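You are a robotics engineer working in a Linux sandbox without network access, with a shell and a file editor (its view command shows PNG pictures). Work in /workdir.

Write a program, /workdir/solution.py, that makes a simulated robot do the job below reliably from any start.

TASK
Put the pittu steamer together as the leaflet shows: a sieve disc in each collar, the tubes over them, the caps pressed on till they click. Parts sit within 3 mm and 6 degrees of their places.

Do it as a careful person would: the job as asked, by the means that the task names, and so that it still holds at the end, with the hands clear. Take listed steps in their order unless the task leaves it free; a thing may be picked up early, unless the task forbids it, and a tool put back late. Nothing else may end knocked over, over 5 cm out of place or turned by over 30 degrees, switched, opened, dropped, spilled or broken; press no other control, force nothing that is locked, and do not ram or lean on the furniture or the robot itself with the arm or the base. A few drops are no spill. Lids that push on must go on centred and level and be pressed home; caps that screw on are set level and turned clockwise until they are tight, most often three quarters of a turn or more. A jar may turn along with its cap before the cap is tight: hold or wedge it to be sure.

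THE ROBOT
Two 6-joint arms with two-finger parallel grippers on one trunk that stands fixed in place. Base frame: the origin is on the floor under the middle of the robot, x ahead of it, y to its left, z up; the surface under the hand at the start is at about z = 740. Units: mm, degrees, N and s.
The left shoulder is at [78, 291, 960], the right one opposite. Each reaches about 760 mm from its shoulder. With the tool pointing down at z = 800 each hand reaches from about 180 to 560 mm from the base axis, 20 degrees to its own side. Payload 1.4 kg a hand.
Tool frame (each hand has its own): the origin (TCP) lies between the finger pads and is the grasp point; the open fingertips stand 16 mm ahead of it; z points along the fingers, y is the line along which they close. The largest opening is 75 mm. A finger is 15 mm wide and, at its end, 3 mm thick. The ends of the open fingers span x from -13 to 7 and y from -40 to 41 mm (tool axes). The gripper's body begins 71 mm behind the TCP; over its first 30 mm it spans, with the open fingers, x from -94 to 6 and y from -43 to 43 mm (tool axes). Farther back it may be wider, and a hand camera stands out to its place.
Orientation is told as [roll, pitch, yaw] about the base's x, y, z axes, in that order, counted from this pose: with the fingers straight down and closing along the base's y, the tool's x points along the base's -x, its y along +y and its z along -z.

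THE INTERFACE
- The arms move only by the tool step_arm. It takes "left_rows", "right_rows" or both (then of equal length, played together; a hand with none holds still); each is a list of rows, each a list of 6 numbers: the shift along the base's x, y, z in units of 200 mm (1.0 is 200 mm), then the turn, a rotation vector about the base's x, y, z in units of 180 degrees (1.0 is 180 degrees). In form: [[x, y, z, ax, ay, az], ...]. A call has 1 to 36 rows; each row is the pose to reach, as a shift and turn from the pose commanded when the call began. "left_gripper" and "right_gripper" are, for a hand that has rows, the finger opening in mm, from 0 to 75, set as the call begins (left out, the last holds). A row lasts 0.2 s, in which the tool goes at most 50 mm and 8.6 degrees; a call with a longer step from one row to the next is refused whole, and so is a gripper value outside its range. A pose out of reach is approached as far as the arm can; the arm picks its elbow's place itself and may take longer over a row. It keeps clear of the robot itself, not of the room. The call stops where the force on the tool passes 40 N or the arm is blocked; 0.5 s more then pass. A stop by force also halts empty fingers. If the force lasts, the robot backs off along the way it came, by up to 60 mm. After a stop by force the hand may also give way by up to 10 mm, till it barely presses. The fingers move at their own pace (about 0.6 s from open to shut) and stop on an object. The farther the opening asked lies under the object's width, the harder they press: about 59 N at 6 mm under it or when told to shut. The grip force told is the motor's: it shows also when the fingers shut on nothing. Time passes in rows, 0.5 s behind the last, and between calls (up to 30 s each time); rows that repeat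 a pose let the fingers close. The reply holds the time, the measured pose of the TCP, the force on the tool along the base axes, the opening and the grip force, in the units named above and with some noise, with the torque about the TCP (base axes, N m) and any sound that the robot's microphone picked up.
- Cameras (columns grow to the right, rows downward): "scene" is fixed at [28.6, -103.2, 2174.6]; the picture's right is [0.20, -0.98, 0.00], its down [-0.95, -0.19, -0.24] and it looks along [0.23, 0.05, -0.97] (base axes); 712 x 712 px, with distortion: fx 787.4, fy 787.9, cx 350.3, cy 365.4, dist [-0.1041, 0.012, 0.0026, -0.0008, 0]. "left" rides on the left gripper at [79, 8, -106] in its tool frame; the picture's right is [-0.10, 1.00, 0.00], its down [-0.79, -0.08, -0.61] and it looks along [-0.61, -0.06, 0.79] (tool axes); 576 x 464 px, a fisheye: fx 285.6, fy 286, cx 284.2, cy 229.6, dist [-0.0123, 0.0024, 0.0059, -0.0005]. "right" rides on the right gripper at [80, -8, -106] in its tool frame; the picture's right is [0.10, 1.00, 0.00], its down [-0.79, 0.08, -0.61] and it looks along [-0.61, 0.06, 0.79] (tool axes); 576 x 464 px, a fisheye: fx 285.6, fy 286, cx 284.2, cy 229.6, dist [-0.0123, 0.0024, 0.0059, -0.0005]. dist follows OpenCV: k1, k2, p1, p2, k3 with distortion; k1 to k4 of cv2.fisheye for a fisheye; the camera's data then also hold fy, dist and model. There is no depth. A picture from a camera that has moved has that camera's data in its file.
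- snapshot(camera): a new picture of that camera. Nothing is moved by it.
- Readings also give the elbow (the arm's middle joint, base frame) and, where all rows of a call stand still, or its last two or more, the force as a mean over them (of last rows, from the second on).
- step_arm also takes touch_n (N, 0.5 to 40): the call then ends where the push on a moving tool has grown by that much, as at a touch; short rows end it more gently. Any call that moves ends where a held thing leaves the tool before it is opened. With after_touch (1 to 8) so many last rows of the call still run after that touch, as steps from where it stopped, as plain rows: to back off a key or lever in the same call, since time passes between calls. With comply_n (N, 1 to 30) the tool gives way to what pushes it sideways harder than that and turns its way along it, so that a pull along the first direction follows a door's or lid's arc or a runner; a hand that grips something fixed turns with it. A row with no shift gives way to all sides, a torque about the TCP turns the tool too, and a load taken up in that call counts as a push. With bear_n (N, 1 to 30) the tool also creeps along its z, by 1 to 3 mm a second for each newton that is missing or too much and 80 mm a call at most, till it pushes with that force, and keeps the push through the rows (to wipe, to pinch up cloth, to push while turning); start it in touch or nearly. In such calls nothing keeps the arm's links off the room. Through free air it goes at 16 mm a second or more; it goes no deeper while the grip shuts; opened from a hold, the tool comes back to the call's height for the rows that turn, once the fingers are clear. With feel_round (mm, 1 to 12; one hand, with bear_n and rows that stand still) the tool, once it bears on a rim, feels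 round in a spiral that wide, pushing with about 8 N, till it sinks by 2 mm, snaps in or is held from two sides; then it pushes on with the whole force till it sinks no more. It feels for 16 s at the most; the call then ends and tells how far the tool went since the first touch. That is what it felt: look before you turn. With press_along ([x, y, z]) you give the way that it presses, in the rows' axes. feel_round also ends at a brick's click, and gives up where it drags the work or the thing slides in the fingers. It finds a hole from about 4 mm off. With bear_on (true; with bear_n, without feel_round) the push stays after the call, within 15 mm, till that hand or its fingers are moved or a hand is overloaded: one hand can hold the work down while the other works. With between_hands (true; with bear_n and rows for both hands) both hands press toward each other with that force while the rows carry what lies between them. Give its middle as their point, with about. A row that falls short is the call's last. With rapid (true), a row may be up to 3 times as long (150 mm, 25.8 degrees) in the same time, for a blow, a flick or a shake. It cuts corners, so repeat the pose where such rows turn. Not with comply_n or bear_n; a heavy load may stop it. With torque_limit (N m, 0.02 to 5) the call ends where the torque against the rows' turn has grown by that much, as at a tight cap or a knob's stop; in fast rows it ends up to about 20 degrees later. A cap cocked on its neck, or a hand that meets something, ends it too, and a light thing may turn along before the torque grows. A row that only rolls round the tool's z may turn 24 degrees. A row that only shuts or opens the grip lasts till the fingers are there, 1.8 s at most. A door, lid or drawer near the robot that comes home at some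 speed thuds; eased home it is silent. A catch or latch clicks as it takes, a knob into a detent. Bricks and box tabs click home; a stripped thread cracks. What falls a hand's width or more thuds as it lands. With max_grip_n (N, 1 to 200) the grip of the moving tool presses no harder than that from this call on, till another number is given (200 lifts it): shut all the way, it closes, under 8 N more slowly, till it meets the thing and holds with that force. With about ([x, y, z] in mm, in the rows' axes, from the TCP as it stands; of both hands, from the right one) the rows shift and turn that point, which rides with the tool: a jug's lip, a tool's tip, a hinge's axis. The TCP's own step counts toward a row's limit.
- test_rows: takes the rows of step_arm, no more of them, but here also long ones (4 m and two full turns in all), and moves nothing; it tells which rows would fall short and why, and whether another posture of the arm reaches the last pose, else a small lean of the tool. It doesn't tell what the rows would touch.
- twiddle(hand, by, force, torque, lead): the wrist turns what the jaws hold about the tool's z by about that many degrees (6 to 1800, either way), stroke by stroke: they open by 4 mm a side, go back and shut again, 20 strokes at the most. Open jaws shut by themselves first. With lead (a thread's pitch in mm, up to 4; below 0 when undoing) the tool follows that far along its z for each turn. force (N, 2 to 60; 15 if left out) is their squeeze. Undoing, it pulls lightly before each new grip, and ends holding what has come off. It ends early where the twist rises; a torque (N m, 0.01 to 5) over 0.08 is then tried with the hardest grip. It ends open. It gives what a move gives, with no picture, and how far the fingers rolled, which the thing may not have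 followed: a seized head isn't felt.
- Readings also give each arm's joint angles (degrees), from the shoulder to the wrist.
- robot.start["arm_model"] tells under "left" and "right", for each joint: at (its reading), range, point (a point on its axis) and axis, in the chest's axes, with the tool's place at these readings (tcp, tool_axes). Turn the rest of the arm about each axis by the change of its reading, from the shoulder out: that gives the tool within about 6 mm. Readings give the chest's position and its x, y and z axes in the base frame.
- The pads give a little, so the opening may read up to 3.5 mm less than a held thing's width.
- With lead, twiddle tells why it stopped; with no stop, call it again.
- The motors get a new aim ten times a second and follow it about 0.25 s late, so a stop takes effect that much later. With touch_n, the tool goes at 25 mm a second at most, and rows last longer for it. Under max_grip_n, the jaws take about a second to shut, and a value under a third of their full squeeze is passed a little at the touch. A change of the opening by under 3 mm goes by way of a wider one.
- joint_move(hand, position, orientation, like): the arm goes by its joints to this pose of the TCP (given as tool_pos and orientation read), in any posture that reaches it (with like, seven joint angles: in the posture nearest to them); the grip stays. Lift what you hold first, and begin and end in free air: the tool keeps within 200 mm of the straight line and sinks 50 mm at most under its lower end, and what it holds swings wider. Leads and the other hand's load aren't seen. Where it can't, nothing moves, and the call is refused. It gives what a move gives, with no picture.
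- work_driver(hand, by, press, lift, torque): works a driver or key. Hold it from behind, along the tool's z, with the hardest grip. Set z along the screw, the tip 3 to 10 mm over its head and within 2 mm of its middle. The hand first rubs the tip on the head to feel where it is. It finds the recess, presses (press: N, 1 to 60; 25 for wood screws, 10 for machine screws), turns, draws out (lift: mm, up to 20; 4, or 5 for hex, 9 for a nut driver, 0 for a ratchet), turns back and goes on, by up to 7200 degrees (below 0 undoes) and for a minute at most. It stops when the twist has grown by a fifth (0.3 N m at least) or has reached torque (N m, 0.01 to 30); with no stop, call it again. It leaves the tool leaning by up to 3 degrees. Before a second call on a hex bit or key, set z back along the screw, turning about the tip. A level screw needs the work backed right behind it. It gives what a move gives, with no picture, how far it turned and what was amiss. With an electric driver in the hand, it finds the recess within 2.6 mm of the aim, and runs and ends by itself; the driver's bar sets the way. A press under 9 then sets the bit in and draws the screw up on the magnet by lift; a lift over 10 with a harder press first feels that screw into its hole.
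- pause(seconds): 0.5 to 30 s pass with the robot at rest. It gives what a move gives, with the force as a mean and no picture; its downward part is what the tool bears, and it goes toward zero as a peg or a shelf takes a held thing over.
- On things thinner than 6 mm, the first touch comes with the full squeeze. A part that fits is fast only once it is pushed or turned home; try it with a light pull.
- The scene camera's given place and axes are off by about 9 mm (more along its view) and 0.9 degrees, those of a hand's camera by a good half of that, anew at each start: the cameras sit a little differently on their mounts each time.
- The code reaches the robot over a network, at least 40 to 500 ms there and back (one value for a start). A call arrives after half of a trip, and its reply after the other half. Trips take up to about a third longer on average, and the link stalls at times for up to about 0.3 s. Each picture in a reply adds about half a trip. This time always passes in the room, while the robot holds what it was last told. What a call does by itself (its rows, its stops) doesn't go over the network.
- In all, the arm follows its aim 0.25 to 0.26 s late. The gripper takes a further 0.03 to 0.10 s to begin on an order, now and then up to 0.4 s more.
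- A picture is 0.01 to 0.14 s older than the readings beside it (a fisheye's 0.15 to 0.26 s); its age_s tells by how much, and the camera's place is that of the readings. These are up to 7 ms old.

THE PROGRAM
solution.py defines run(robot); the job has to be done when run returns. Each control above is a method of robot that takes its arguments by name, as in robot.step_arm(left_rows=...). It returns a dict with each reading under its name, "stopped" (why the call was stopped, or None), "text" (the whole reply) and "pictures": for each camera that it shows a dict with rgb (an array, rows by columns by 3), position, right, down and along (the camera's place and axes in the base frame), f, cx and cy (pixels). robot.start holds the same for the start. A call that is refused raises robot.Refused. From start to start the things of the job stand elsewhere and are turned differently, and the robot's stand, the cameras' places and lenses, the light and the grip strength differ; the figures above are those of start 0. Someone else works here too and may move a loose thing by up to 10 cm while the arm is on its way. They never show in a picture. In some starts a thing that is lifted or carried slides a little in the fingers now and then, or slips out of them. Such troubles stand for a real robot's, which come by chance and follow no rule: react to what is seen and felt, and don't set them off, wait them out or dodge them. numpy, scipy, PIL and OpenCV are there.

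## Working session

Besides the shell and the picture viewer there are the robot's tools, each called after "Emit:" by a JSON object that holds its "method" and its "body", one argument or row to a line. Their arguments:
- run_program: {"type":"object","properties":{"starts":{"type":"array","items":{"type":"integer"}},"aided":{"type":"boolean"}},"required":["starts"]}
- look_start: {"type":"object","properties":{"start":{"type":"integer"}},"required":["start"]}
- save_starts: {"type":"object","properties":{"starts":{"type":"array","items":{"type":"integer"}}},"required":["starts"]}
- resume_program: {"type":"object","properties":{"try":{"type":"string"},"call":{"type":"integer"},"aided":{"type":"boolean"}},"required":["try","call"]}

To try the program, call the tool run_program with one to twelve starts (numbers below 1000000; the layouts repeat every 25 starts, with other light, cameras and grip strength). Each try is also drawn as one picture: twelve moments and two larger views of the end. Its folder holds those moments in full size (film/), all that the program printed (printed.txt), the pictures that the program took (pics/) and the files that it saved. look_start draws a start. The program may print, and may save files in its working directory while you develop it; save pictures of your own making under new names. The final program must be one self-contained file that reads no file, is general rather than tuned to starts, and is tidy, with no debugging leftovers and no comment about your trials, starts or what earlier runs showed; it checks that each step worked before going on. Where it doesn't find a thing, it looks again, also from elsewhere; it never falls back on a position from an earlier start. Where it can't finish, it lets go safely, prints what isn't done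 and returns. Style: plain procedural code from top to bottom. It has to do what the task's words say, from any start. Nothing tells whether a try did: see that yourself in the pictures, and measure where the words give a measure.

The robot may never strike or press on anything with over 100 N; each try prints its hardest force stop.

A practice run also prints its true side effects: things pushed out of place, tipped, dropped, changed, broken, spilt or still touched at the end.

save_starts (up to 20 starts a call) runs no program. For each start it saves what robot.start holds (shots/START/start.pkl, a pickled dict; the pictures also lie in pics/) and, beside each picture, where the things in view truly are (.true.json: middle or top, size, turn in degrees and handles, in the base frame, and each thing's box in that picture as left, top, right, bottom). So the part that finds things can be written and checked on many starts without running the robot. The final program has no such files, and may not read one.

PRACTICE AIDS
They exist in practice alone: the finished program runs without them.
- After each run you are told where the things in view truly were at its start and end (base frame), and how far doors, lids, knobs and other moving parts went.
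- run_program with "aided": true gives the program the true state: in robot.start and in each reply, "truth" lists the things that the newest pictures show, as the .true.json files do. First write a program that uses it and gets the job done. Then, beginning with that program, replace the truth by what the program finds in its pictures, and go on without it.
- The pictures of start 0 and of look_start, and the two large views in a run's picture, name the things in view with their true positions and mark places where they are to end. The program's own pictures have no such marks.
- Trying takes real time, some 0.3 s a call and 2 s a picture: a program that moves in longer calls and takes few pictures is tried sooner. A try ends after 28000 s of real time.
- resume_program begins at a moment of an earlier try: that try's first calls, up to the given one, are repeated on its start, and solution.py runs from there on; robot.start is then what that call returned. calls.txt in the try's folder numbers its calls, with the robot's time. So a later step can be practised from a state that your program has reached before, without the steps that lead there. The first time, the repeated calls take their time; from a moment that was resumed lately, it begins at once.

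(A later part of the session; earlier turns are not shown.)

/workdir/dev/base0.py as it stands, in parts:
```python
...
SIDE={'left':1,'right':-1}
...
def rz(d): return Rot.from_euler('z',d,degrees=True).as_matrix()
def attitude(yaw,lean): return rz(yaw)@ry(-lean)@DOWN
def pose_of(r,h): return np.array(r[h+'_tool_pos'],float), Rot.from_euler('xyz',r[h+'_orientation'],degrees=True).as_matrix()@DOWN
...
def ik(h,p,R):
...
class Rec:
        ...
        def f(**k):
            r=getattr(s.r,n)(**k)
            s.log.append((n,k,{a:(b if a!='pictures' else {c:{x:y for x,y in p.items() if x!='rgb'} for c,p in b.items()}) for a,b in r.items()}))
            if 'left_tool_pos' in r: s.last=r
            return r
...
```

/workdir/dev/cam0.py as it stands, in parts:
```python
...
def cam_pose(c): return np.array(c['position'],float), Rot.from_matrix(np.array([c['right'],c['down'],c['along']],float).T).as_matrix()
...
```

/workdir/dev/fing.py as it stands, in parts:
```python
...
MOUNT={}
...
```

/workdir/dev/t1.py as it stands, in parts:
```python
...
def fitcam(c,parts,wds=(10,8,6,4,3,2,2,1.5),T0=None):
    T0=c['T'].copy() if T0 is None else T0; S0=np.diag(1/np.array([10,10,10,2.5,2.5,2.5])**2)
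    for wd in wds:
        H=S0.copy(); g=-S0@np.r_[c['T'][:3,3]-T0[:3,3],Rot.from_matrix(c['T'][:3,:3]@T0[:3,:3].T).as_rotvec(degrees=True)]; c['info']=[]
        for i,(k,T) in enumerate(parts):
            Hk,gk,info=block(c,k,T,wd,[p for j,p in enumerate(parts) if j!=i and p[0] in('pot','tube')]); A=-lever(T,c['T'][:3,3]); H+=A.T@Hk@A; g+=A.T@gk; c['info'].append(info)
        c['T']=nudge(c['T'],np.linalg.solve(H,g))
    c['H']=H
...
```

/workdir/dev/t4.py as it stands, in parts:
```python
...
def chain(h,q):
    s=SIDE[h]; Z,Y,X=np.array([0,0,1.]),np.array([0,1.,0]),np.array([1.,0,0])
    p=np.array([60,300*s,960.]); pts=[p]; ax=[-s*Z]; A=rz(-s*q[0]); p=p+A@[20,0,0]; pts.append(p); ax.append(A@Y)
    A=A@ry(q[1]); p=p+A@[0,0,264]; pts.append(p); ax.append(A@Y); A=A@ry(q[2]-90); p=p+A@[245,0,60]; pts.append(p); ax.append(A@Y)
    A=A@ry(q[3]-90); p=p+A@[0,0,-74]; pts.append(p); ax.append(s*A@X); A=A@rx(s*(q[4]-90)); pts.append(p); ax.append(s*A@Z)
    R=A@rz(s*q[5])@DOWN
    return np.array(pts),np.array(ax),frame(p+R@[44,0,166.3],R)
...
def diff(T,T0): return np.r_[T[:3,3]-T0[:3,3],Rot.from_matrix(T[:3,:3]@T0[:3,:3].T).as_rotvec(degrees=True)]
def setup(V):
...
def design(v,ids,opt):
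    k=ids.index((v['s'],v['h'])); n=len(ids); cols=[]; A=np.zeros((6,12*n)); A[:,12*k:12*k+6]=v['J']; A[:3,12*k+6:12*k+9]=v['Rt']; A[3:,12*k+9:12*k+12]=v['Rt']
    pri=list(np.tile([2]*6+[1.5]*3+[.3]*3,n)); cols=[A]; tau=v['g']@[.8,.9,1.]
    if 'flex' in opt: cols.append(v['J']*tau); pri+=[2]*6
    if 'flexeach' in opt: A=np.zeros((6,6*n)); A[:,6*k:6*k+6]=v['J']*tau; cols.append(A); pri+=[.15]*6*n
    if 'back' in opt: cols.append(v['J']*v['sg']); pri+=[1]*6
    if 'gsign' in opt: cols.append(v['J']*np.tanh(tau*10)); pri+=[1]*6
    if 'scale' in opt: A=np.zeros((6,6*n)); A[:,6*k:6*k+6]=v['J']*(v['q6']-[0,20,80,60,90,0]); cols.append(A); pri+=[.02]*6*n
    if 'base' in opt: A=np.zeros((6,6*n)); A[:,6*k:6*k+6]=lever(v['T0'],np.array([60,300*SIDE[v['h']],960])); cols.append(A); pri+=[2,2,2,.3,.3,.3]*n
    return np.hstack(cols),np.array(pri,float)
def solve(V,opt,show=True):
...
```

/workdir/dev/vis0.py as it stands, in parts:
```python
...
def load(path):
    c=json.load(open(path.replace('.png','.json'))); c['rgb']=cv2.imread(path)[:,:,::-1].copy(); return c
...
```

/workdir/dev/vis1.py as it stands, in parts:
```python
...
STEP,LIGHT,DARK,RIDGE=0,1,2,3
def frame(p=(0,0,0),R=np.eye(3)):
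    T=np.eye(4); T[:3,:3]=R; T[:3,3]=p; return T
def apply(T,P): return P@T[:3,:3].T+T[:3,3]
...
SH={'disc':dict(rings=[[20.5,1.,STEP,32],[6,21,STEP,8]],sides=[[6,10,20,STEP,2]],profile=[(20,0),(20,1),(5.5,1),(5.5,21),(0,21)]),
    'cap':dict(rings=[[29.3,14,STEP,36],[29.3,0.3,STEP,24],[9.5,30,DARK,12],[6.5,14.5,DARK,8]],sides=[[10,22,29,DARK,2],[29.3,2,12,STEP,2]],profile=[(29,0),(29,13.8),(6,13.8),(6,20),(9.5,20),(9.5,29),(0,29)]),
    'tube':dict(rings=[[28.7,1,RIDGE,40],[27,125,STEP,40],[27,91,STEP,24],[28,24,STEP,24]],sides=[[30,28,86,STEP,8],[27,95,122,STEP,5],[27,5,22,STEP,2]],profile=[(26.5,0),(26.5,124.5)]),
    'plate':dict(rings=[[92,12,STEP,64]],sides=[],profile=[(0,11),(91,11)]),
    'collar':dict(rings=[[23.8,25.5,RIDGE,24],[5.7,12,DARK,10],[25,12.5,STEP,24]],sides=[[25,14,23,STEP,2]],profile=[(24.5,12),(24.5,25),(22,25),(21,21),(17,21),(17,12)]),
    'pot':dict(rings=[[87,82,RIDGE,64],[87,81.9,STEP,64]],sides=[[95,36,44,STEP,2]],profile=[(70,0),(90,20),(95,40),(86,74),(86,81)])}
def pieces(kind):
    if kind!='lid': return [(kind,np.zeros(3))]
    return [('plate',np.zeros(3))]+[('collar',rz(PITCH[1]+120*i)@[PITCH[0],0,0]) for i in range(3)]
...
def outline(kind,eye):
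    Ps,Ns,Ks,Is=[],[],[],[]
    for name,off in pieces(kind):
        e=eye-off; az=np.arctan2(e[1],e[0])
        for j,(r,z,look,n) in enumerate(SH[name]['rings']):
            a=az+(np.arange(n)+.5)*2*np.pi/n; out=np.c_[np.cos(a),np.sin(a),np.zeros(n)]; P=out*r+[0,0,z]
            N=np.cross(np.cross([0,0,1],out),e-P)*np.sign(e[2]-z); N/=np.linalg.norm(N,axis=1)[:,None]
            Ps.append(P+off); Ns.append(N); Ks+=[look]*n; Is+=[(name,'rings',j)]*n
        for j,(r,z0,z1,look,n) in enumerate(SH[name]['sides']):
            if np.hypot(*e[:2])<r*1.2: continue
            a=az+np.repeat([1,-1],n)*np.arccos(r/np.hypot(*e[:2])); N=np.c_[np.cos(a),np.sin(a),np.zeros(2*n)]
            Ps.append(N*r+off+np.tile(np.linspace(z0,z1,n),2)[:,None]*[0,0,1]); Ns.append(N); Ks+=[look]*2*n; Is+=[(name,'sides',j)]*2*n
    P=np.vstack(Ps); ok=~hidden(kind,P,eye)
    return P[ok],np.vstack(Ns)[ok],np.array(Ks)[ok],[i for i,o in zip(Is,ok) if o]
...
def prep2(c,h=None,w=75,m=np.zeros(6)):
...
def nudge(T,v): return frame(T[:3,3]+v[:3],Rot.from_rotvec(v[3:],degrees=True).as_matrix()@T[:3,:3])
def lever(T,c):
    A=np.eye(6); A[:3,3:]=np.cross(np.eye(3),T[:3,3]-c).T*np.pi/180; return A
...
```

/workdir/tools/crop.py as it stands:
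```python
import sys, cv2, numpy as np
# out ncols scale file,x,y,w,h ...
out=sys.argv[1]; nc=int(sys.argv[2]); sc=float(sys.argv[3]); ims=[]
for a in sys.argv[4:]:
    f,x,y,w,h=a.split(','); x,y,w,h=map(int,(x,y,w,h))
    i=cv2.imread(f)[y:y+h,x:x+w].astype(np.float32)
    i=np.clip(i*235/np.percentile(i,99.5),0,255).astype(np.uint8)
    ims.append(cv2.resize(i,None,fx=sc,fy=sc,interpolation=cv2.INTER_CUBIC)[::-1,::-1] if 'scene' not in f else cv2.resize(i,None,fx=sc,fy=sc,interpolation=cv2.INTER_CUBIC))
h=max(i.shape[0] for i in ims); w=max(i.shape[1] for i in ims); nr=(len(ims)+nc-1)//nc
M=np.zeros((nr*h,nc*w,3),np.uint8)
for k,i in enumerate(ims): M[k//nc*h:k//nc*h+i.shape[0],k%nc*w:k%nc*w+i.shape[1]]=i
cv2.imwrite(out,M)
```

```bash
cd /workdir/dev; cat > t5.py <<'E'
from t4 import *
import sys
if os.path.exists('geo.pkl'): a,b=pickle.load(open('geo.pkl','rb')); SH.update(a); PITCH[:]=b
setup(V); solve(V,['flex','back','base'],False)
for v in V:
    if v['q']/v['n']<.42 and len(sys.argv)>1: v['T']=nudge(v['T0'],v['e']-v['r'])
keys=[(n,t,j) for n in SH for t in ('rings','sides') for j in range(len(SH[n][t]))]
FIX={('disc','rings',0):1,('tube','rings',1):1}
off={}
def pid(v,k,T): return (v['s'],k,int(T[0,3]),int(T[1,3]))
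for v in V:
    for k,T in v['parts']: off.setdefault(pid(v,k,T),np.zeros(6))
if os.path.exists('off.pkl'): off.update(pickle.load(open('off.pkl','rb')))
ids=list(off); ng=2*len(keys)+1; n=ng+3*len(ids)
for it,wd in enumerate([4,3,2.5,2,2] if len(sys.argv)>1 else [2.5,2,2]):
    HH=np.zeros((n,n)); gg=np.zeros(n); st={k:[] for k in keys}
    for v in V:
        c=prep2(load(v['f']),v['h'],75,M[v['s'],v['h']]); c['T']=v['T']; parts=[(k,nudge(T,off[pid(v,k,T)])) for k,T in v['parts']]
        fitcam(c,parts,wds=(wd,wd),T0=v['T0']); v['T']=c['T']; v['H']=c['H']; v['q']=sum(i['w'].sum() for i in c['info'] if i); v['n']=sum(len(i['w']) for i in c['info'] if i)
        Js=[];ws=[];rs=[]
        for (k,T),(k0,T0),i in zip(parts,v['parts'],c['info']):
            if not i: continue
            J=np.zeros((len(i['w']),n+6)); J[:,n:]=-i['J']@lever(T,c['T'][:3,3]); j0=ng+3*ids.index(pid(v,k0,T0)); J[:,j0:j0+3]=i['J'][:,[0,1,5]]*[1,1,k=='lid']
            for m,key in enumerate(i['I']):
                N=i['N'][m]; j=2*keys.index(key); J[m,j]=np.hypot(*N[:2])*i['g'][m]; J[m,j+1]=N[2]*i['g'][m]*(key[1]=='rings')
                if key[1]=='rings':
                    cs=[apply(T,o) for nm,o in pieces(k) if nm==key[0]]; cc=min(cs,key=lambda p:np.linalg.norm(p-i['P'][m])); d=(i['P'][m]-cc)[:2]; J[m,j]=N[:2]@d/np.linalg.norm(d)*i['g'][m]
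                if key[0]=='collar':
                    cc=min([apply(T,o) for nm,o in pieces(k)[1:]],key=lambda p:np.linalg.norm(p-i['P'][m])); d=cc-T[:3,3]; J[m,ng-1]=N@d/np.linalg.norm(d)*i['g'][m]
                st[key].append((i['w'][m],i['off'][m],i['g'][m]))
            Js.append(J); ws.append(i['w']/i['sg']**2*np.clip(i['g'],0,1.5)); rs.append(i['off'])
        if v['q']/v['n']<.33: continue
        J=np.vstack(Js); w=np.concatenate(ws); r=np.concatenate(rs); H=J.T@(J*w[:,None]); g=J.T@(w*r); K=H[:n,n:]@inv(H[n:,n:]+np.eye(6)*.01)
        HH+=H[:n,:n]-K@H[n:,:n]; gg+=g[:n]-K@g[n:]
    pri=np.r_[np.full(ng,1.),np.full(n-ng,1/.03**2)]; x=np.r_[np.zeros(ng),np.concatenate([off[i][[0,1,5]] for i in ids])]; pri[ng:]=1/.3**2*20
    pri[2*keys.index(('disc','rings',0))+1]=1e5
    d=np.linalg.solve(HH+np.diag(pri),gg-pri*x)
    for j,(nm,t,k) in enumerate(keys):
        SH[nm][t][k][0]+=d[2*j]
        if t=='rings': SH[nm][t][k][1]+=d[2*j+1]
    PITCH[0]+=d[ng-1]
    for j,i in enumerate(ids): off[i][[0,1,5]]+=d[ng+3*j:ng+3*j+3]
    print(it,np.median([v['q']/v['n'] for v in V]),abs(d[:ng]).max(),np.std([off[i][:2] for i in ids]))
for key in keys:
    a=np.array(st[key]); print(key,np.array(SH[key[0]][key[1]][key[2]],float),'w %.2f mad %.2f px'%(a[:,0].mean(),np.median(abs(a[:,1]))))
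print(PITCH)
pickle.dump((SH,PITCH),open('geo.pkl','wb')); pickle.dump(off,open('off.pkl','wb')); pickle.dump(V,open('V.pkl','wb'))
E
time python t5.py 1; python t4.py | grep chi
```

```text
['flex', 'back', 'base'] chi 6.3 mad [1.57 0.85 1.19 0.11 0.31 0.08]
0 0.6448025144488604 3.0376817913834016 0.04862157730425275
1 0.6937987432148326 1.8841718312395965 0.0662181971554444
2 0.6900787369763131 1.8038692700640433 0.07707694476633016
3 0.6689704484996281 1.1295331820818784 0.09104875001553345
4 0.6811232946710275 0.8739481146816891 0.0946384174279258
('disc', 'rings', 0) [20.77  1.    0.   32.  ] w 0.86 mad 0.15 px
('disc', 'rings', 1) [ 5.63 20.17  0.    8.  ] w 0.71 mad 0.31 px
('disc', 'sides', 0) [ 5.62 10.   20.    0.    2.  ] w 0.59 mad 0.48 px
('cap', 'rings', 0) [28.36 10.86  0.   36.  ] w 0.90 mad 0.11 px
('cap', 'rings', 1) [28.94 -2.54  0.   24.  ] w 0.49 mad 0.39 px
('cap', 'rings', 2) [10.03 21.95  2.   12.  ] w 0.50 mad 0.56 px
('cap', 'rings', 3) [ 6.85 13.22  2.    8.  ] w 0.76 mad 0.26 px
('cap', 'sides', 0) [ 9.58 22.   29.    2.    2.  ] w 0.77 mad 0.24 px
[] chi 18.8 mad [1.92 1.42 1.61 0.2  0.35 0.21]
['flex'] chi 18.1 mad [1.85 1.39 1.59 0.18 0.33 0.21]
['flex', 'back'] chi 14.6 mad [1.71 1.42 1.5  0.16 0.31 0.11]
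['flex', 'gsign'] chi 18.1 mad [1.83 1.38 1.59 0.17 0.34 0.21]
['flex', 'flexeach'] chi 16.8 mad [1.74 1.4  1.54 0.19 0.31 0.21]
['flex', 'scale'] chi 14.8 mad [1.65 1.27 1.61 0.18 0.32 0.18]
['flex', 'base'] chi 10.1 mad [1.72 1.09 1.32 0.15 0.32 0.17]Traceback (most recent call last):
  File "/workdir/dev/t5.py", line 45, in <module>
    a=np.array(st[key]); print(key,np.array(SH[key[0]][key[1]][key[2]],float),'w %.2f mad %.2f px'%(a[:,0].mean(),np.median(abs(a[:,1]))))
                                                                                                    ~^^^^^
IndexError: too many indices for array: array is 1-dimensional, but 2 were indexed

real	3m6.808s
user	4m42.917s
sys	0m1.448s
```

```bash
cd /workdir/dev; python - <<'E'
import re
s=open('vis1.py').read()
a=s.index("SH={"); b=s.index("def pieces")
s=s[:a]+'''SH={'disc':dict(rings=[[20.6,3.,STEP,32,180],[5.6,22,STEP,8,180]],sides=[[5.6,10,20,STEP,2]],profile=[(19.5,0),(19.5,2.5),(4.5,2.5),(4.5,20),(0,20)]),
    'cap':dict(rings=[[28.4,13.3,STEP,36,180],[29,0.,STEP,24,180],[9.,30.5,DARK,8,-70],[6.8,15.5,DARK,4,70],[9.5,22,DARK,8,90]],sides=[[9.6,23,29,DARK,2],[29.,2,11,STEP,2]],profile=[(28,0),(28,12.5),(5.5,12.5),(5.5,22),(8.5,22),(8.5,29),(0,29)]),
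    'tube':dict(rings=[[28.7,1,RIDGE,40,180],[27,125,STEP,40,180],[27,91,STEP,16,90],[29,26,STEP,16,90],[29.5,90,STEP,16,90]],sides=[[30,30,86,STEP,8],[27,95,122,STEP,5],[27,5,22,STEP,2]],profile=[(26,0),(26,124.5)]),
    'plate':dict(rings=[[92,12,STEP,64,180]],sides=[],profile=[(0,10),(90,10)]),
    'collar':dict(rings=[[23.8,25.5,RIDGE,24,180],[5.7,12,DARK,10,180],[25,12.5,STEP,12,90],[17,21,STEP,16,180]],sides=[[25,14,23,STEP,2]],profile=[(23.5,12),(23.5,24.5),(22,24.5),(21,20),(17.5,20),(17.5,12)]),
    'pot':dict(rings=[[87,82,RIDGE,64,180],[87,81.9,STEP,64,180]],sides=[[95,36,44,STEP,2]],profile=[(70,0),(88,20),(93,40),(85,74),(85,80)])}
'''+s[b:]
s=s.replace("for j,(r,z,look,n) in enumerate(SH[name]['rings']):\n            a=az+(np.arange(n)+.5)*2*np.pi/n;","for j,(r,z,look,n,arc) in enumerate(SH[name]['rings']):\n            a=az+np.pi*(arc<0)+np.radians(arc)*((2*np.arange(n)+1)/n-1);")
open('vis1.py','w').write(s)
s=open('t5.py').read()
s=s.replace("pri[2*keys.index(('disc','rings',0))+1]=1e5","pri[2*keys.index(('tube','rings',1))+1]=1e6").replace("a=np.array(st[key]);","a=np.array(st[key]+[(0,0,0)]);").replace("pri[ng:]=1/.3**2*20","pri[ng:]=1/.3**2*4")
open('t5.py','w').write(s)
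E
export OMP_NUM_THREADS=1; time python t5.py 1; python t4.py | grep chi
```

```text
['flex', 'back', 'base'] chi 6.3 mad [1.57 0.85 1.19 0.11 0.31 0.08]
0 0.6479541123061758 2.646862504805063 0.12338696997162549
1 0.6985224798586358 1.2617054972628918 0.16782988215714098
2 0.6961497355270219 1.9718542121406264 0.18922263238140127
3 0.6719055500032527 0.5459446222270361 0.2100898129419016
4 0.680630751467007 0.39242545336701146 0.21441188665737326
('disc', 'rings', 0) [ 20.78   1.74   0.    32.   180.  ] w 0.87 mad 0.13 px
('disc', 'rings', 1) [  5.63  21.01   0.     8.   180.  ] w 0.74 mad 0.28 px
('disc', 'sides', 0) [ 5.64 10.   20.    0.    2.  ] w 0.57 mad 0.49 px
('cap', 'rings', 0) [ 28.82  12.19   0.    36.   180.  ] w 0.88 mad 0.12 px
('cap', 'rings', 1) [ 28.57  -2.13   0.    24.   180.  ] w 0.49 mad 0.44 px
('cap', 'rings', 2) [  9.85  27.88   2.     8.   -70.  ] w 0.69 mad 0.24 px
('cap', 'rings', 3) [ 8.33 15.62  2.    4.   70.  ] w 0.65 mad 0.40 px
('cap', 'rings', 4) [ 8.88 16.77  2.    8.   90.  ] w 0.55 mad 0.59 px
('cap', 'sides', 0) [ 9.61 23.   29.    2.    2.  ] w 0.81 mad 0.18 px
('cap', 'sides', 1) [28.65  2.   11.    0.    2.  ] w 0.71 mad 0.27 px
('tube', 'rings', 0) [ 27.43   2.51   3.    40.   180.  ] w 0.60 mad 0.15 px
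('tube', 'rings', 1) [ 25.27 125.     0.    40.   180.  ] w 0.66 mad 0.36 px
('tube', 'rings', 2) [26.85 90.98  0.   16.   90.  ] w 0.42 mad 0.70 px
('tube', 'rings', 3) [29.69 30.08  0.   16.   90.  ] w 0.49 mad 0.43 px
('tube', 'rings', 4) [29.65 91.6   0.   16.   90.  ] w 0.45 mad 0.62 px
('tube', 'sides', 0) [30.11 30.   86.    0.    8.  ] w 0.66 mad 0.26 px
('tube', 'sides', 1) [ 26.46  95.   122.     0.     5.  ] w 0.54 mad 0.38 px
('tube', 'sides', 2) [26.01  5.   22.    0.    2.  ] w 0.53 mad 0.43 px
('plate', 'rings', 0) [ 92.15   8.95   0.    64.   180.  ] w 0.85 mad 0.17 px
('collar', 'rings', 0) [ 22.96  24.87   3.    24.   180.  ] w 0.64 mad 0.29 px
('collar', 'rings', 1) [  5.43  10.14   2.    10.   180.  ] w 0.74 mad 0.20 px
('collar', 'rings', 2) [24.21  6.69  0.   12.   90.  ] w 0.00 mad 0.00 px
('collar', 'rings', 3) [ 15.47  20.45   0.    16.   180.  ] w 0.56 mad 0.42 px
('collar', 'sides', 0) [24.2 14.  23.   0.   2. ] w 0.51 mad 0.53 px
('pot', 'rings', 0) [ 84.42  81.62   3.    64.   180.  ] w 0.74 mad 0.21 px
('pot', 'rings', 1) [ 86.3   81.96   0.    64.   180.  ] w 0.77 mad 0.21 px
('pot', 'sides', 0) [95.02 36.   44.    0.    2.  ] w 0.54 mad 0.32 px
[np.float64(52.01908990831165), 90.0]
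[] chi 13.9 mad [1.04 1.29 1.1  0.16 0.16 0.17]
['flex'] chi 12.2 mad [0.9  1.28 1.11 0.16 0.14 0.16]
['flex', 'back'] chi 9.4 mad [0.95 1.07 1.06 0.16 0.12 0.08]
['flex', 'gsign'] chi 12.0 mad [0.9  1.28 1.1  0.16 0.14 0.17]
['flex', 'flexeach'] chi 10.6 mad [0.76 1.4  1.   0.16 0.14 0.16]
['flex', 'scale'] chi 9.9 mad [0.75 1.1  0.84 0.17 0.17 0.18]
['flex', 'base'] chi 5.3 mad [0.63 0.81 0.62 0.12 0.13 0.13]
real	3m28.616s
user	3m25.137s
sys	0m2.225s
```

```bash
cd /workdir/dev; cat > t6.py <<'E'
from t4 import *
setup(V)
for opt in [['flex','back','base'],['flex','back','scale'],['flex','back','base','scale'],['flex','back','base','flexeach']]:
    x,ids=solve(V,opt)
    if opt==['flex','back','base']:
        n=len(ids)
        for k,i in enumerate(ids): print(i,x[12*k:12*k+6],x[12*n+12+6*k:][:6])
E
python t6.py
```

```text
['flex', 'back', 'base'] chi 2.1 mad [0.47 0.41 0.57 0.08 0.1  0.05]
 rest [ 0.    0.03 -0.01  0.57  0.47  0.04 -0.18 -0.09 -0.03 -0.05 -0.15 -0.08 -0.   -0.88  0.65  0.02 -0.34 -0.01]
 mean [-0.04  0.11  0.26  0.45  0.05  0.59  0.42 -0.15 -0.98 -0.06 -0.21  0.02]
 sd [0.5  0.24 0.28 1.86 1.53 1.68 0.9  0.52 0.68 0.15 0.25 0.07]
(0, 'left') [ 0.45 -0.34  0.8  -1.02  1.76  2.15] [-0.   -0.88  0.65  0.02 -0.34 -0.01]
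(0, 'right') [-0.12  0.34 -0.18  1.58 -0.09  1.05] [ 5.53 -0.64  1.1  -0.25 -0.27 -0.  ]
(3, 'left') [-0.68  0.24  0.17  3.22 -1.42  3.31] [11.49  3.07 -0.68  0.23 -0.46  0.02]
(3, 'right') [-1.07  0.07  0.26  0.84 -3.4   0.81] [ 4.37 -2.68 -1.51 -0.27 -0.53 -0.02]
(4, 'left') [-0.35 -0.12  0.16 -1.48 -0.98 -1.35] [-6.43 -0.69  0.32  0.19 -0.38  0.01]
(4, 'right') [ 0.92  0.02  0.07  2.76  2.74 -0.01] [11.6   0.05 -2.1   0.06 -0.05  0.02]
(8, 'left') [ 0.21  0.27  0.03 -0.95  0.5  -0.1 ] [-3.85 -0.31  0.97  0.23 -0.67 -0.  ]
(8, 'right') [0.35 0.16 0.53 1.78 1.21 0.97] [ 8.02  1.03 -1.63 -0.04 -0.62  0.01]
(12, 'left') [ 0.18 -0.18 -0.16 -3.2   0.62  0.52] [-12.66  -0.71  -0.28  -0.    -0.5   -0.  ]
(12, 'right') [-0.38  0.63  0.08  2.74 -0.72  1.91] [10.13 -2.06 -0.76 -0.   -0.73 -0.01]
(17, 'left') [ 0.33  0.09  0.59 -0.18  1.39 -2.01] [ 0.6  -2.54 -0.25  0.14 -0.89 -0.01]
(17, 'right') [0.19 0.34 0.27 0.42 0.71 3.34] [ 1.33 -1.24 -1.72 -0.06 -0.74  0.  ]
(23, 'left') [-0.51  0.08  0.54 -1.67 -1.58 -0.05] [-4.42  1.25 -0.46  0.25 -0.95  0.01]
(23, 'right') [-0.1  -0.06  0.47  1.4  -0.03 -2.29] [ 6.55  1.22 -0.58  0.04 -0.41 -0.  ]
['flex', 'back', 'scale'] chi 6.2 mad [0.72 0.72 0.75 0.17 0.15 0.12]
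 rest [ 0.    0.02  0.05  0.56  0.79 -0.07 -0.18 -0.08 -0.02 -0.05 -0.13 -0.08  0.    0.   -0.   -0.01  0.02  0.01]
 mean [ 0.    0.19 -0.5   0.43  0.22  0.46  0.25 -0.77 -1.48 -0.14 -0.2   0.07]
 sd [0.57 1.41 1.3  1.75 1.43 1.52 1.68 1.26 1.11 0.21 0.25 0.13]
['flex', 'back', 'base', 'scale'] chi 1.9 mad [0.45 0.44 0.46 0.07 0.1  0.06]
 rest [ 0.    0.03  0.08  0.57  0.69 -0.19 -0.18 -0.09 -0.02 -0.05 -0.14 -0.08 -0.    0.   -0.   -0.01  0.01  0.01]
 mean [-0.02  0.23 -0.24  0.35  0.03  0.56  0.36 -0.2  -1.04 -0.06 -0.17  0.02]
 sd [0.5  0.49 0.47 1.72 1.51 1.68 0.79 0.54 0.49 0.12 0.2  0.08]
['flex', 'back', 'base', 'flexeach'] chi 1.9 mad [0.47 0.42 0.52 0.08 0.09 0.05]
 rest [ 0.    0.03 -0.01  0.58  0.48  0.08  0.    0.02  0.05  0.15 -0.01  0.    0.   -0.07 -0.12 -0.03  0.01  0.  ]
 mean [-0.05  0.19  0.22  0.45  0.03  0.58  0.43 -0.2  -0.97 -0.06 -0.21  0.02]
 sd [0.5  0.55 0.3  1.88 1.51 1.68 0.84 0.54 0.62 0.12 0.23 0.08]
```

```bash
cd /workdir/dev; python - <<'E'
s=open('t4.py').read()
s=s.replace("    return np.hstack(cols)","""    def each(B,p):
        A=np.zeros((6,len(p)*n)); A[:,len(p)*k:len(p)*(k+1)]=B; cols.append(A); pri.extend(list(p)*n)
    Lv=lever(v['T0'],np.array([60,300*SIDE[v['h']],960]))
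    if 'pitch' in opt: cols.append(Lv[:,[0,2,4]]); pri+=[3,3,1]; cols.append(Lv[:,[3]]*SIDE[v['h']]); pri+=[1]
    if 'bt' in opt: each(Lv[:,:3],[10,10,10])
    if 'br' in opt: each(Lv[:,3:],[.3,.3,.3])
    if 'tool' in opt: each(np.r_[v['Rt'],np.zeros((3,3))],[10,10,10])
    if 'sh' in opt: each(np.r_[rz(-SIDE[v['h']]*v['q6'][0]),np.zeros((3,3))],[10,10,10])
    if 'links' in opt:
        pts=chain(v['h'],v['q6'])[0]; D=np.diff(pts[:5],axis=0); each(np.r_[(D/np.linalg.norm(D,axis=1)[:,None]).T,np.zeros((3,4))],[10]*4)
    if 'mom' in opt:
        az=rz(-SIDE[v['h']]*v['q6'][0]); cols.append(Lv[:,3:]*(az[:,1]*tau[1])); pri+=[1]*3
    return np.hstack(cols)""")
open('t4.py','w').write(s)
E
cat > t6.py <<'E'
from t4 import *
setup(V)
for o in [['bt'],['tool'],['sh'],['links'],['bt','pitch'],['bt','mom'],['bt','pitch','br'],['bt','pitch','tool'],['bt','pitch','links']]:
    x,ids=solve(V,['flex','back']+o,False)
    if o in (['bt','pitch'],['bt','mom']):
        n=len(ids); print(x[12*n:12*n+16], x[-3:])
        if 'pitch' in o:
          for k,i in enumerate(ids): print(i,x[12*k:12*k+6],x[12*n+16+3*k:][:3])
E
python t6.py
```

```text
['flex', 'back', 'bt'] chi 2.9 mad [0.48 0.4  0.56 0.15 0.11 0.07]
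['flex', 'back', 'tool'] chi 9.4 mad [0.88 1.01 1.1  0.17 0.11 0.09]
['flex', 'back', 'sh'] chi 5.3 mad [0.6  0.97 0.6  0.15 0.09 0.07]
['flex', 'back', 'links'] chi 5.8 mad [0.74 1.05 0.55 0.17 0.12 0.08]
['flex', 'back', 'bt', 'pitch'] chi 1.6 mad [0.4  0.37 0.49 0.08 0.09 0.05]
[ 0.    0.05 -0.02  0.55  0.62 -0.01 -0.18 -0.09 -0.03 -0.05 -0.15 -0.08  1.89 -1.1  -0.9   0.05] [ 6.4   1.05 -1.02]
(0, 'left') [ 0.31  0.06  0.83 -1.01  1.56  2.01] [-2.11 -1.7   1.62]
(0, 'right') [-0.08 -0.08  0.91  1.68 -0.29  1.18] [ 8.39  0.13 -0.1 ]
(3, 'left') [-0.5   0.05  0.27  3.64 -1.47  3.53] [13.31  4.07 -2.61]
(3, 'right') [-1.04  0.12  0.35  0.98 -3.32  0.85] [ 3.53 -3.12 -2.27]
(4, 'left') [-0.42  0.37  0.1  -1.57 -1.03 -1.4 ] [-9.63 -0.55  1.47]
(4, 'right') [ 1.13 -0.05  0.25  3.28  2.43  0.27] [13.51 -1.43 -5.42]
(8, 'left') [ 0.13  0.43  0.19 -1.09  0.55 -0.18] [-6.38 -0.66  2.91]
(8, 'right') [ 0.36 -0.04  0.57  2.13  1.19  1.01] [ 8.01  1.13 -3.04]
(12, 'left') [ 0.12  0.23 -0.15 -3.45  0.53  0.46] [-16.95  -0.71   1.25]
(12, 'right') [-0.25  0.34 -0.    3.21 -0.85  2.11] [10.96 -3.   -2.85]
(17, 'left') [ 0.32 -0.09  0.69 -0.12  1.48 -2.05] [-0.89 -3.18  0.24]
(17, 'right') [0.21 0.21 0.13 0.76 0.66 3.38] [ 0.3  -1.61 -3.25]
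(23, 'left') [-0.49  0.11  0.45 -1.66 -1.45 -0.09] [-7.41  1.44  0.86]
(23, 'right') [-0.1  -0.07  0.72  1.56 -0.22 -2.23] [ 6.4   1.05 -1.02]
['flex', 'back', 'bt', 'mom'] chi 1.7 mad [0.4  0.34 0.51 0.07 0.09 0.05]
[ 0.    0.   -0.02  0.56  0.61  0.02 -0.18 -0.09 -0.03 -0.05 -0.15 -0.08 -0.37 -1.39  0.89 10.11] [0.14 0.03 0.  ]
['flex', 'back', 'bt', 'pitch', 'br'] chi 1.3 mad [0.39 0.36 0.44 0.06 0.09 0.05]
['flex', 'back', 'bt', 'pitch', 'tool'] chi 1.5 mad [0.34 0.37 0.5  0.07 0.08 0.06]
['flex', 'back', 'bt', 'pitch', 'links'] chi 1.4 mad [0.35 0.37 0.43 0.07 0.09 0.06]
```

```bash
cd /workdir/dev; cat > t7.py <<'E'
from t4 import *
import re
for s in (3,4,8,12,17,23):
    L=pickle.load(open(f'../runs/008_start{s}/log.pkl','rb')); cmd={h:frame(np.array([340,230.*SIDE[h],990]),attitude(-15*SIDE[h],15)) for h in SIDE}
    D={h:[] for h in SIDE}
    for n,k,r in L:
        if n!='step_arm': continue
        for h in SIDE:
            w=np.array(k[h+'_rows'][-1]); cmd[h]=nudge(cmd[h],np.r_[w[:3]*200,w[3:]*180]); c=ik(h,cmd[h][:3,3],cmd[h][:3,:3]); q=np.delete(r[h+'_joint angles'],2); pts,ax,T=chain(h,q)
            tau=-(np.cross(ax,T[:3,3]-pts)@r[h+'_ft_force']/1000+ax@r[h+'_wrist_torque']); D[h].append(np.r_[c-q,tau])
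    for h in SIDE:
        A=np.array(D[h]); f=np.array([np.polyfit(A[:,j],A[:,6+j],1) for j in range(6)])
        hi=[np.median(A[A[:,j]>0,j]) for j in range(6)]; lo=[np.median(A[A[:,j]<0,j]) for j in range(6)]
        print(s,h[0],'K',f[:,0],'b',f[:,1],'hi',np.array(hi),'lo',np.array(lo))
print(A)
E
python t7.py; cd ..; ls runs/007_start3/pics | grep png | tr '\n' ' '
```

```text
3 l K [ 0.76 -0.4   1.97 -0.2   0.06  0.14] b [ 0.03 -0.38  0.08 -0.21 -0.05 -0.05] hi [0.47 1.35 0.78 1.22 1.18 0.73] lo [-0.38 -1.53 -1.33 -1.31 -1.05 -0.72]
3 r K [ 0.64 -0.61  2.21 -1.26 -0.07  0.15] b [-0.02 -0.59  0.27  0.05 -0.02 -0.  ] hi [0.53 1.52 0.97 1.38 1.07 0.67] lo [-0.44 -1.74 -1.43 -1.34 -1.07 -0.69]
4 l K [ 0.69 -0.67  2.19 -0.34 -0.02  0.22] b [-0.11 -0.32 -0.46 -0.78 -0.01 -0.07] hi [0.3  1.14 1.14 0.8  1.04 0.84] lo [-0.21 -1.49 -1.1  -1.19 -1.07 -0.74]
4 r K [ 0.92 -0.54  2.32 -0.64  0.03  0.16] b [ 0.    0.03  0.03 -0.18 -0.01  0.02] hi [0.58 1.27 0.9  1.35 1.08 0.71] lo [-0.54 -1.61 -1.38 -1.26 -0.89 -0.68]
8 l K [ 0.55 -0.57  2.15 -0.87  0.04  0.11] b [-0.1  -0.28 -0.26 -0.4   0.07 -0.06] hi [0.29 1.24 1.02 0.89 0.84 0.67] lo [-0.45 -1.72 -1.43 -1.16 -0.88 -0.63]
8 r K [ 0.76 -0.38  2.27 -0.39 -0.03  0.12] b [-0.06 -0.05  0.33  0.02  0.01  0.03] hi [0.41 1.2  0.72 1.23 1.03 0.98] lo [-0.25 -1.41 -1.41 -1.26 -0.87 -0.86]
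12 l K [ 0.66 -0.61  2.45  0.1   0.08  0.11] b [ 0.04 -0.71  0.39 -0.25  0.01 -0.04] hi [0.32 1.27 0.75 1.5  0.89 0.61] lo [-0.38 -1.47 -1.27 -1.37 -0.98 -0.7 ]
12 r K [ 0.68 -0.48  2.2  -1.23 -0.08  0.16] b [-0.17 -0.38  0.68 -0.21  0.03 -0.11] hi [0.51 1.23 0.52 1.22 1.   0.78] lo [-0.45 -1.56 -1.47 -0.84 -0.89 -0.98]
17 l K [ 0.62 -0.58  2.51 -1.26  0.06  0.09] b [-0.05 -0.4   0.18 -0.22 -0.02  0.02] hi [0.51 1.34 0.96 1.13 0.81 0.95] lo [-0.41 -1.46 -1.14 -1.3  -0.85 -0.97]
17 r K [ 1.03 -0.55  2.43  0.22 -0.02  0.12] b [-0.03 -0.21  0.04 -0.16  0.04  0.01] hi [0.34 1.21 0.86 1.34 0.98 1.01] lo [-0.35 -1.73 -1.12 -1.44 -0.96 -0.91]
23 l K [ 0.76 -0.34  2.08 -0.35 -0.06  0.22] b [-0.02 -0.71 -0.04 -0.89 -0.03  0.03] hi [0.39 1.14 0.88 1.02 0.92 0.74] lo [-0.37 -1.64 -1.15 -1.16 -0.91 -0.7 ]
23 r K [ 1.03 -0.65  2.77 -1.28 -0.02  0.11] b [-0.1  -0.61  0.62 -0.54 -0.04 -0.02] hi [0.55 1.33 0.61 1.01 1.02 0.87] lo [-0.37 -1.66 -1.23 -0.8  -1.07 -0.72]
[[-0.41  1.58 -1.6  -0.7  -1.09 -0.78 -0.68 -1.63 -3.54 -2.76  0.16 -0.24]
 [ 0.55 -1.48  0.61 -0.8  -1.17 -0.82  1.14  0.63  2.59  1.9  -0.5   0.15]
 [ 0.5   1.19 -1.16 -1.3   1.06  0.91  0.44 -1.22 -3.29 -2.43 -0.1   0.11]
 [-0.27  0.51 -0.51  1.05 -1.02 -0.67 -0.83 -0.29 -1.25 -0.94  0.29 -0.21]
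 [ 0.69  0.48 -1.34  1.01 -1.11 -0.55  0.24 -1.68 -3.01 -2.   -0.17 -0.14]
 [ 0.52  1.46 -1.4   1.29 -1.12 -0.99  0.05 -1.38 -3.24 -2.39 -0.06 -0.29]
 [ 0.54 -1.72  1.21 -1.4   1.12  0.63  0.32  0.53  2.92  2.18 -0.09  0.08]
 [-0.52  0.95 -0.76  0.79 -1.07 -0.78 -0.65 -1.35 -3.41 -2.64  0.19 -0.2 ]
 [ 0.22  1.63 -1.73  1.29 -0.82 -0.6   0.39 -1.93 -3.76 -3.01 -0.07 -0.36]
 [-0.37 -1.6   0.44 -0.65 -1.03 -0.78 -0.53  0.75  2.68  2.    0.2   0.03]
 [ 0.59  1.5  -1.23  0.99  0.85  0.96  0.38 -1.59 -3.49 -2.8  -0.1   0.  ]
 [ 0.56 -1.78  0.93 -1.2  -1.06 -0.57  0.66  1.15  3.46  2.63 -0.28  0.21]
 [-0.04 -1.72 -1.1   0.99  0.99  0.83 -0.   -1.1  -0.75  0.11  0.04  0.08]
 [-0.37 -1.22  0.33 -0.62 -1.08 -0.59 -0.08  0.76  2.46  1.7   0.04  0.02]]
000_left.png 000_right.png 000_scene.png 008_right.png 011_right.png 017_right.png 020_right.png 024_right.png 027_right.png 031_right.png 034_right.png 042_left.png 043_right.png 045_left.png 046_right.png 048_left.png 049_right.png 052_left.png 053_right.png 055_left.png 056_right.png 
```

```bash
cd /workdir/dev; cat > t7.py <<'E'
from t4 import *
for s in (3,4,8,12,17,23):
    L=pickle.load(open(f'../runs/008_start{s}/log.pkl','rb')); cmd={h:frame(np.array([340,230.*SIDE[h],990]),attitude(-15*SIDE[h],15)) for h in SIDE}
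    A=[];b=[];A2=[];b2=[]
    for n,k,r in L:
        if n!='step_arm': continue
        for h in SIDE:
            w=np.array(k[h+'_rows'][-1]); cmd[h]=nudge(cmd[h],np.r_[w[:3]*200,w[3:]*180]); c=ik(h,cmd[h][:3,3],cmd[h][:3,:3]); q=np.delete(r[h+'_joint angles'],2); pts,ax,T=chain(h,q)
            Jt=np.cross(ax,T[:3,3]-pts)/1000; B=-np.linalg.pinv(Jt); A.append(np.c_[B*(c-q),B[:,1:4]]); b.append(r[h+'_mean force'])
            A2.append(-np.linalg.pinv(ax)*(c-q)); b2.append(r[h+'_wrist_torque'])
    A=np.vstack(A); b=np.concatenate(b); x=np.linalg.lstsq(A,b,rcond=None)[0]; print(s,x,np.std(b-A@x),np.std(b))
E
python t7.py; cd ..; P=runs/007_start3/pics; python tools/crop.py view/a.png 3 1 $P/008_right.png,0,0,576,464 $P/011_right.png,0,0,576,464 $P/017_right.png,0,0,576,464 $P/020_right.png,0,0,576,464 $P/027_right.png,0,0,576,464 $P/034_right.png,0,0,576,464
```

```text
3 [ 1.03  0.5   3.75  0.46 -0.4  -2.86 -2.6   3.89 -3.99] 2.280502524046078 5.366965316562394
4 [ 0.93  0.43  3.92  0.22 -0.34 -0.82 -1.97  2.22 -2.77] 2.020943009206971 5.279813872080107
8 [ 0.92  0.57  3.82  0.32 -0.33 -0.53 -2.67  3.63 -4.03] 2.419934934246633 5.5133849344458215
12 [ 0.91  0.45  4.11  0.09  0.7   5.4  -1.36  2.66 -1.49] 2.111023076989812 5.2055232745957705
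17 [ 0.7   0.44  4.29  0.26  0.16  1.55 -1.7   2.35 -2.35] 2.1797280124808305 5.498617214340463
23 [ 0.96  0.44  3.94  0.09 -0.65 -1.48 -2.93  4.32 -4.21] 2.3164034243500153 5.228745458277761
```

View /workdir/view/a.png

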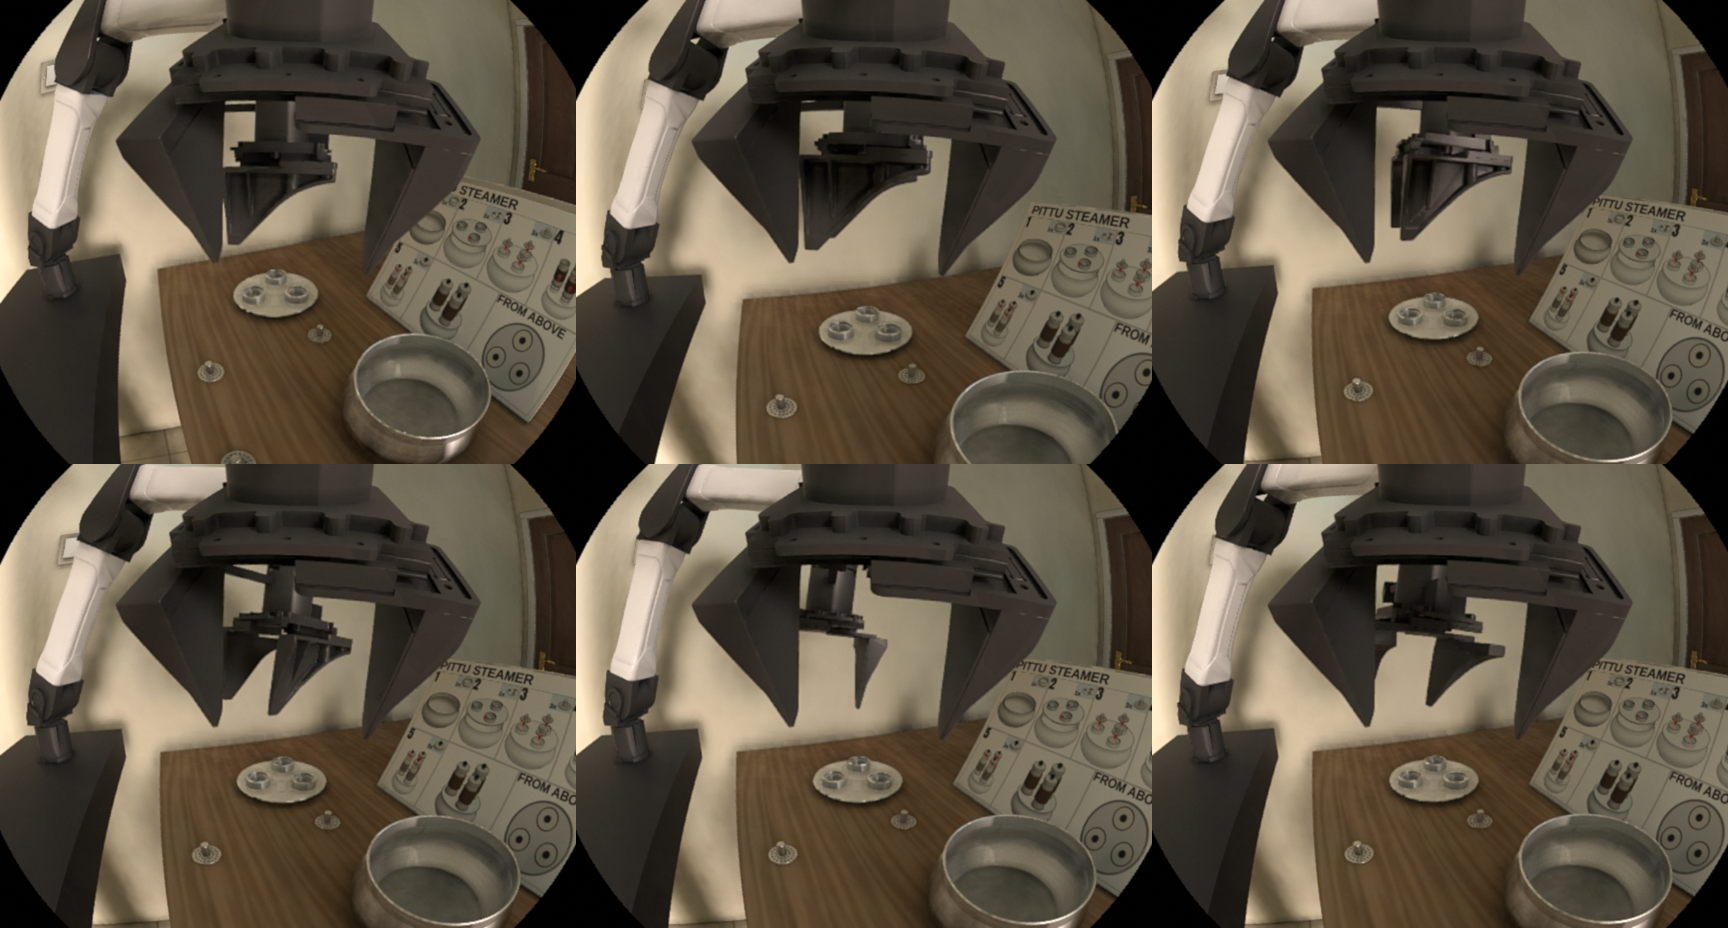

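```bash
cd /workdir; mkdir -p src; python - <<'E'
import pickle,numpy as np,sys
sys.path.insert(0,'dev')
A=[]
for s in range(40):
    S=pickle.load(open(f'shots/{s}/start.pkl','rb')); A.append([*S['chest position'],*np.array(S['chest axes']).ravel(),*S['arm_model']['left']['point'][0],*S['arm_model']['right']['point'][0]])
A=np.array(A); print(A.min(0),A.max(0))
for s in range(25):
    S=pickle.load(open(f'shots/{s}/start.pkl','rb')); c=S['pictures']['scene']; print(s,c['position'],c['along'],c['f'],c['rgb'].shape,c['model'])
E
cd dev; python - <<'E'
from fing import *
M=pickle.load(open('mounts.pkl','rb'))
for h in SIDE:
    A=[]
    for s in range(40):
        S=pickle.load(open(f'../shots/{s}/start.pkl','rb')); p,R=pose_of(S,h); cp,cR=cam_pose(S['pictures'][h]); g=R.T@(cp-p); A.append([*(g-MOUNT[h][0]),*M[s,h][:3],*Rot.from_matrix(R.T@cR@MOUNT[h][1].T).as_rotvec(degrees=True)])
    A=np.array(A); print(h,A.mean(0),A.std(0),(A[:,3:6]-A[:,:3]).std(0))
E
```

```text
[-1.000e-01 -2.000e-01  9.597e+02  1.000e+00  0.000e+00  0.000e+00
 -4.000e-04  1.000e+00  0.000e+00  0.000e+00  0.000e+00  1.000e+00
  6.000e+01  3.000e+02 -4.090e+01  6.000e+01 -3.000e+02 -4.090e+01] [ 2.000e-01  3.000e-01  9.602e+02  1.000e+00  4.000e-04  0.000e+00
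  0.000e+00  1.000e+00  0.000e+00  0.000e+00  0.000e+00  1.000e+00
  6.000e+01  3.000e+02 -4.090e+01  6.000e+01 -3.000e+02 -4.090e+01]
0 [  28.6 -103.2 2174.6] [ 0.2324  0.0472 -0.9715] 787.4 (712, 712, 3) radial
1 [ 215.   -90.4 1834. ] [ 0.1765  0.1066 -0.9785] 557.7 (712, 712, 3) radial
2 [ 193.3  180.9 1858.5] [ 0.2127 -0.1912 -0.9582] 669.9 (712, 712, 3) radial
3 [ 174.2 -695.9 1496.5] [ 0.3181  0.6349 -0.704 ] 829.9 (712, 712, 3) radial
4 [  84.3 -199.2 1732.1] [ 0.3813  0.1558 -0.9112] 730.3 (712, 712, 3) radial
5 [ -58.5  -84.8 2131.2] [ 0.3571 -0.0313 -0.9336] 868.0 (712, 712, 3) radial
6 [ 105.9  114.7 1802. ] [ 0.2623 -0.1396 -0.9548] 537.1 (712, 712, 3) radial
7 [ 336.6   -7.5 1886.1] [ 0.1253  0.0327 -0.9916] 552.5 (712, 712, 3) radial
8 [  94.1 -248.3 1781.1] [ 0.2585  0.1901 -0.9471] 584.7 (712, 712, 3) radial
9 [ 255.8   82.4 1873.7] [ 0.1796 -0.1713 -0.9687] 643.1 (712, 712, 3) radial
10 [  82.5 -228.1 2103.4] [ 0.2881  0.1176 -0.9503] 868.0 (712, 712, 3) radial
11 [ 134.4 -491.1 1653.1] [ 0.2686  0.4723 -0.8395] 638.6 (712, 712, 3) radial
12 [ 119.   -41.1 1857.1] [ 0.2204  0.0196 -0.9752] 558.8 (712, 712, 3) radial
13 [ 152.7   29.1 1798.7] [ 0.2307 -0.1149 -0.9662] 600.8 (712, 712, 3) radial
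14 [ 321.   -58.7 1879.2] [ 0.1326  0.1337 -0.9821] 522.7 (712, 712, 3) radial
15 [ 128.5  -49.  1827.2] [ 0.2582  0.0183 -0.9659] 621.8 (712, 712, 3) radial
16 [  64.7 -295.1 2166. ] [ 0.2527  0.1038 -0.962 ] 767.2 (712, 712, 3) radial
17 [ 249.9  240.8 1757.2] [ 0.1544 -0.3164 -0.936 ] 669.8 (712, 712, 3) radial
18 [  53.2  -90.4 2132.6] [ 0.3005  0.0012 -0.9538] 847.9 (712, 712, 3) radial
19 [ 269.7 -223.1 1838.1] [ 0.1142  0.1159 -0.9867] 553.8 (712, 712, 3) radial
20 [ 275.4   96.9 1833.1] [ 0.1474 -0.176  -0.9733] 586.1 (712, 712, 3) radial
21 [ 145.2  -12.  1822.4] [ 0.2992 -0.0596 -0.9523] 640.5 (712, 712, 3) radial
22 [  60.2   99.1 2157.6] [ 0.3154 -0.1624 -0.935 ] 778.3 (712, 712, 3) radial
23 [ 194.3   60.7 1840.4] [ 0.1215 -0.0936 -0.9882] 621.9 (712, 712, 3) radial
24 [ 221.3   45.7 1877.2] [ 0.2097 -0.1464 -0.9667] 628.4 (712, 712, 3) radial
left [-0.   -0.    0.    0.66 -0.06  1.53 -0.    0.   -0.  ] [0.2  0.26 0.2  3.67 2.78 5.57 0.05 0.06 0.06] [3.68 2.75 5.59]
right [-0.    0.   -0.   -0.68 -0.69  2.67 -0.   -0.   -0.  ] [0.85 0.69 0.25 4.41 2.91 6.08 0.06 0.06 0.05] [4.4  2.96 6.09]
```

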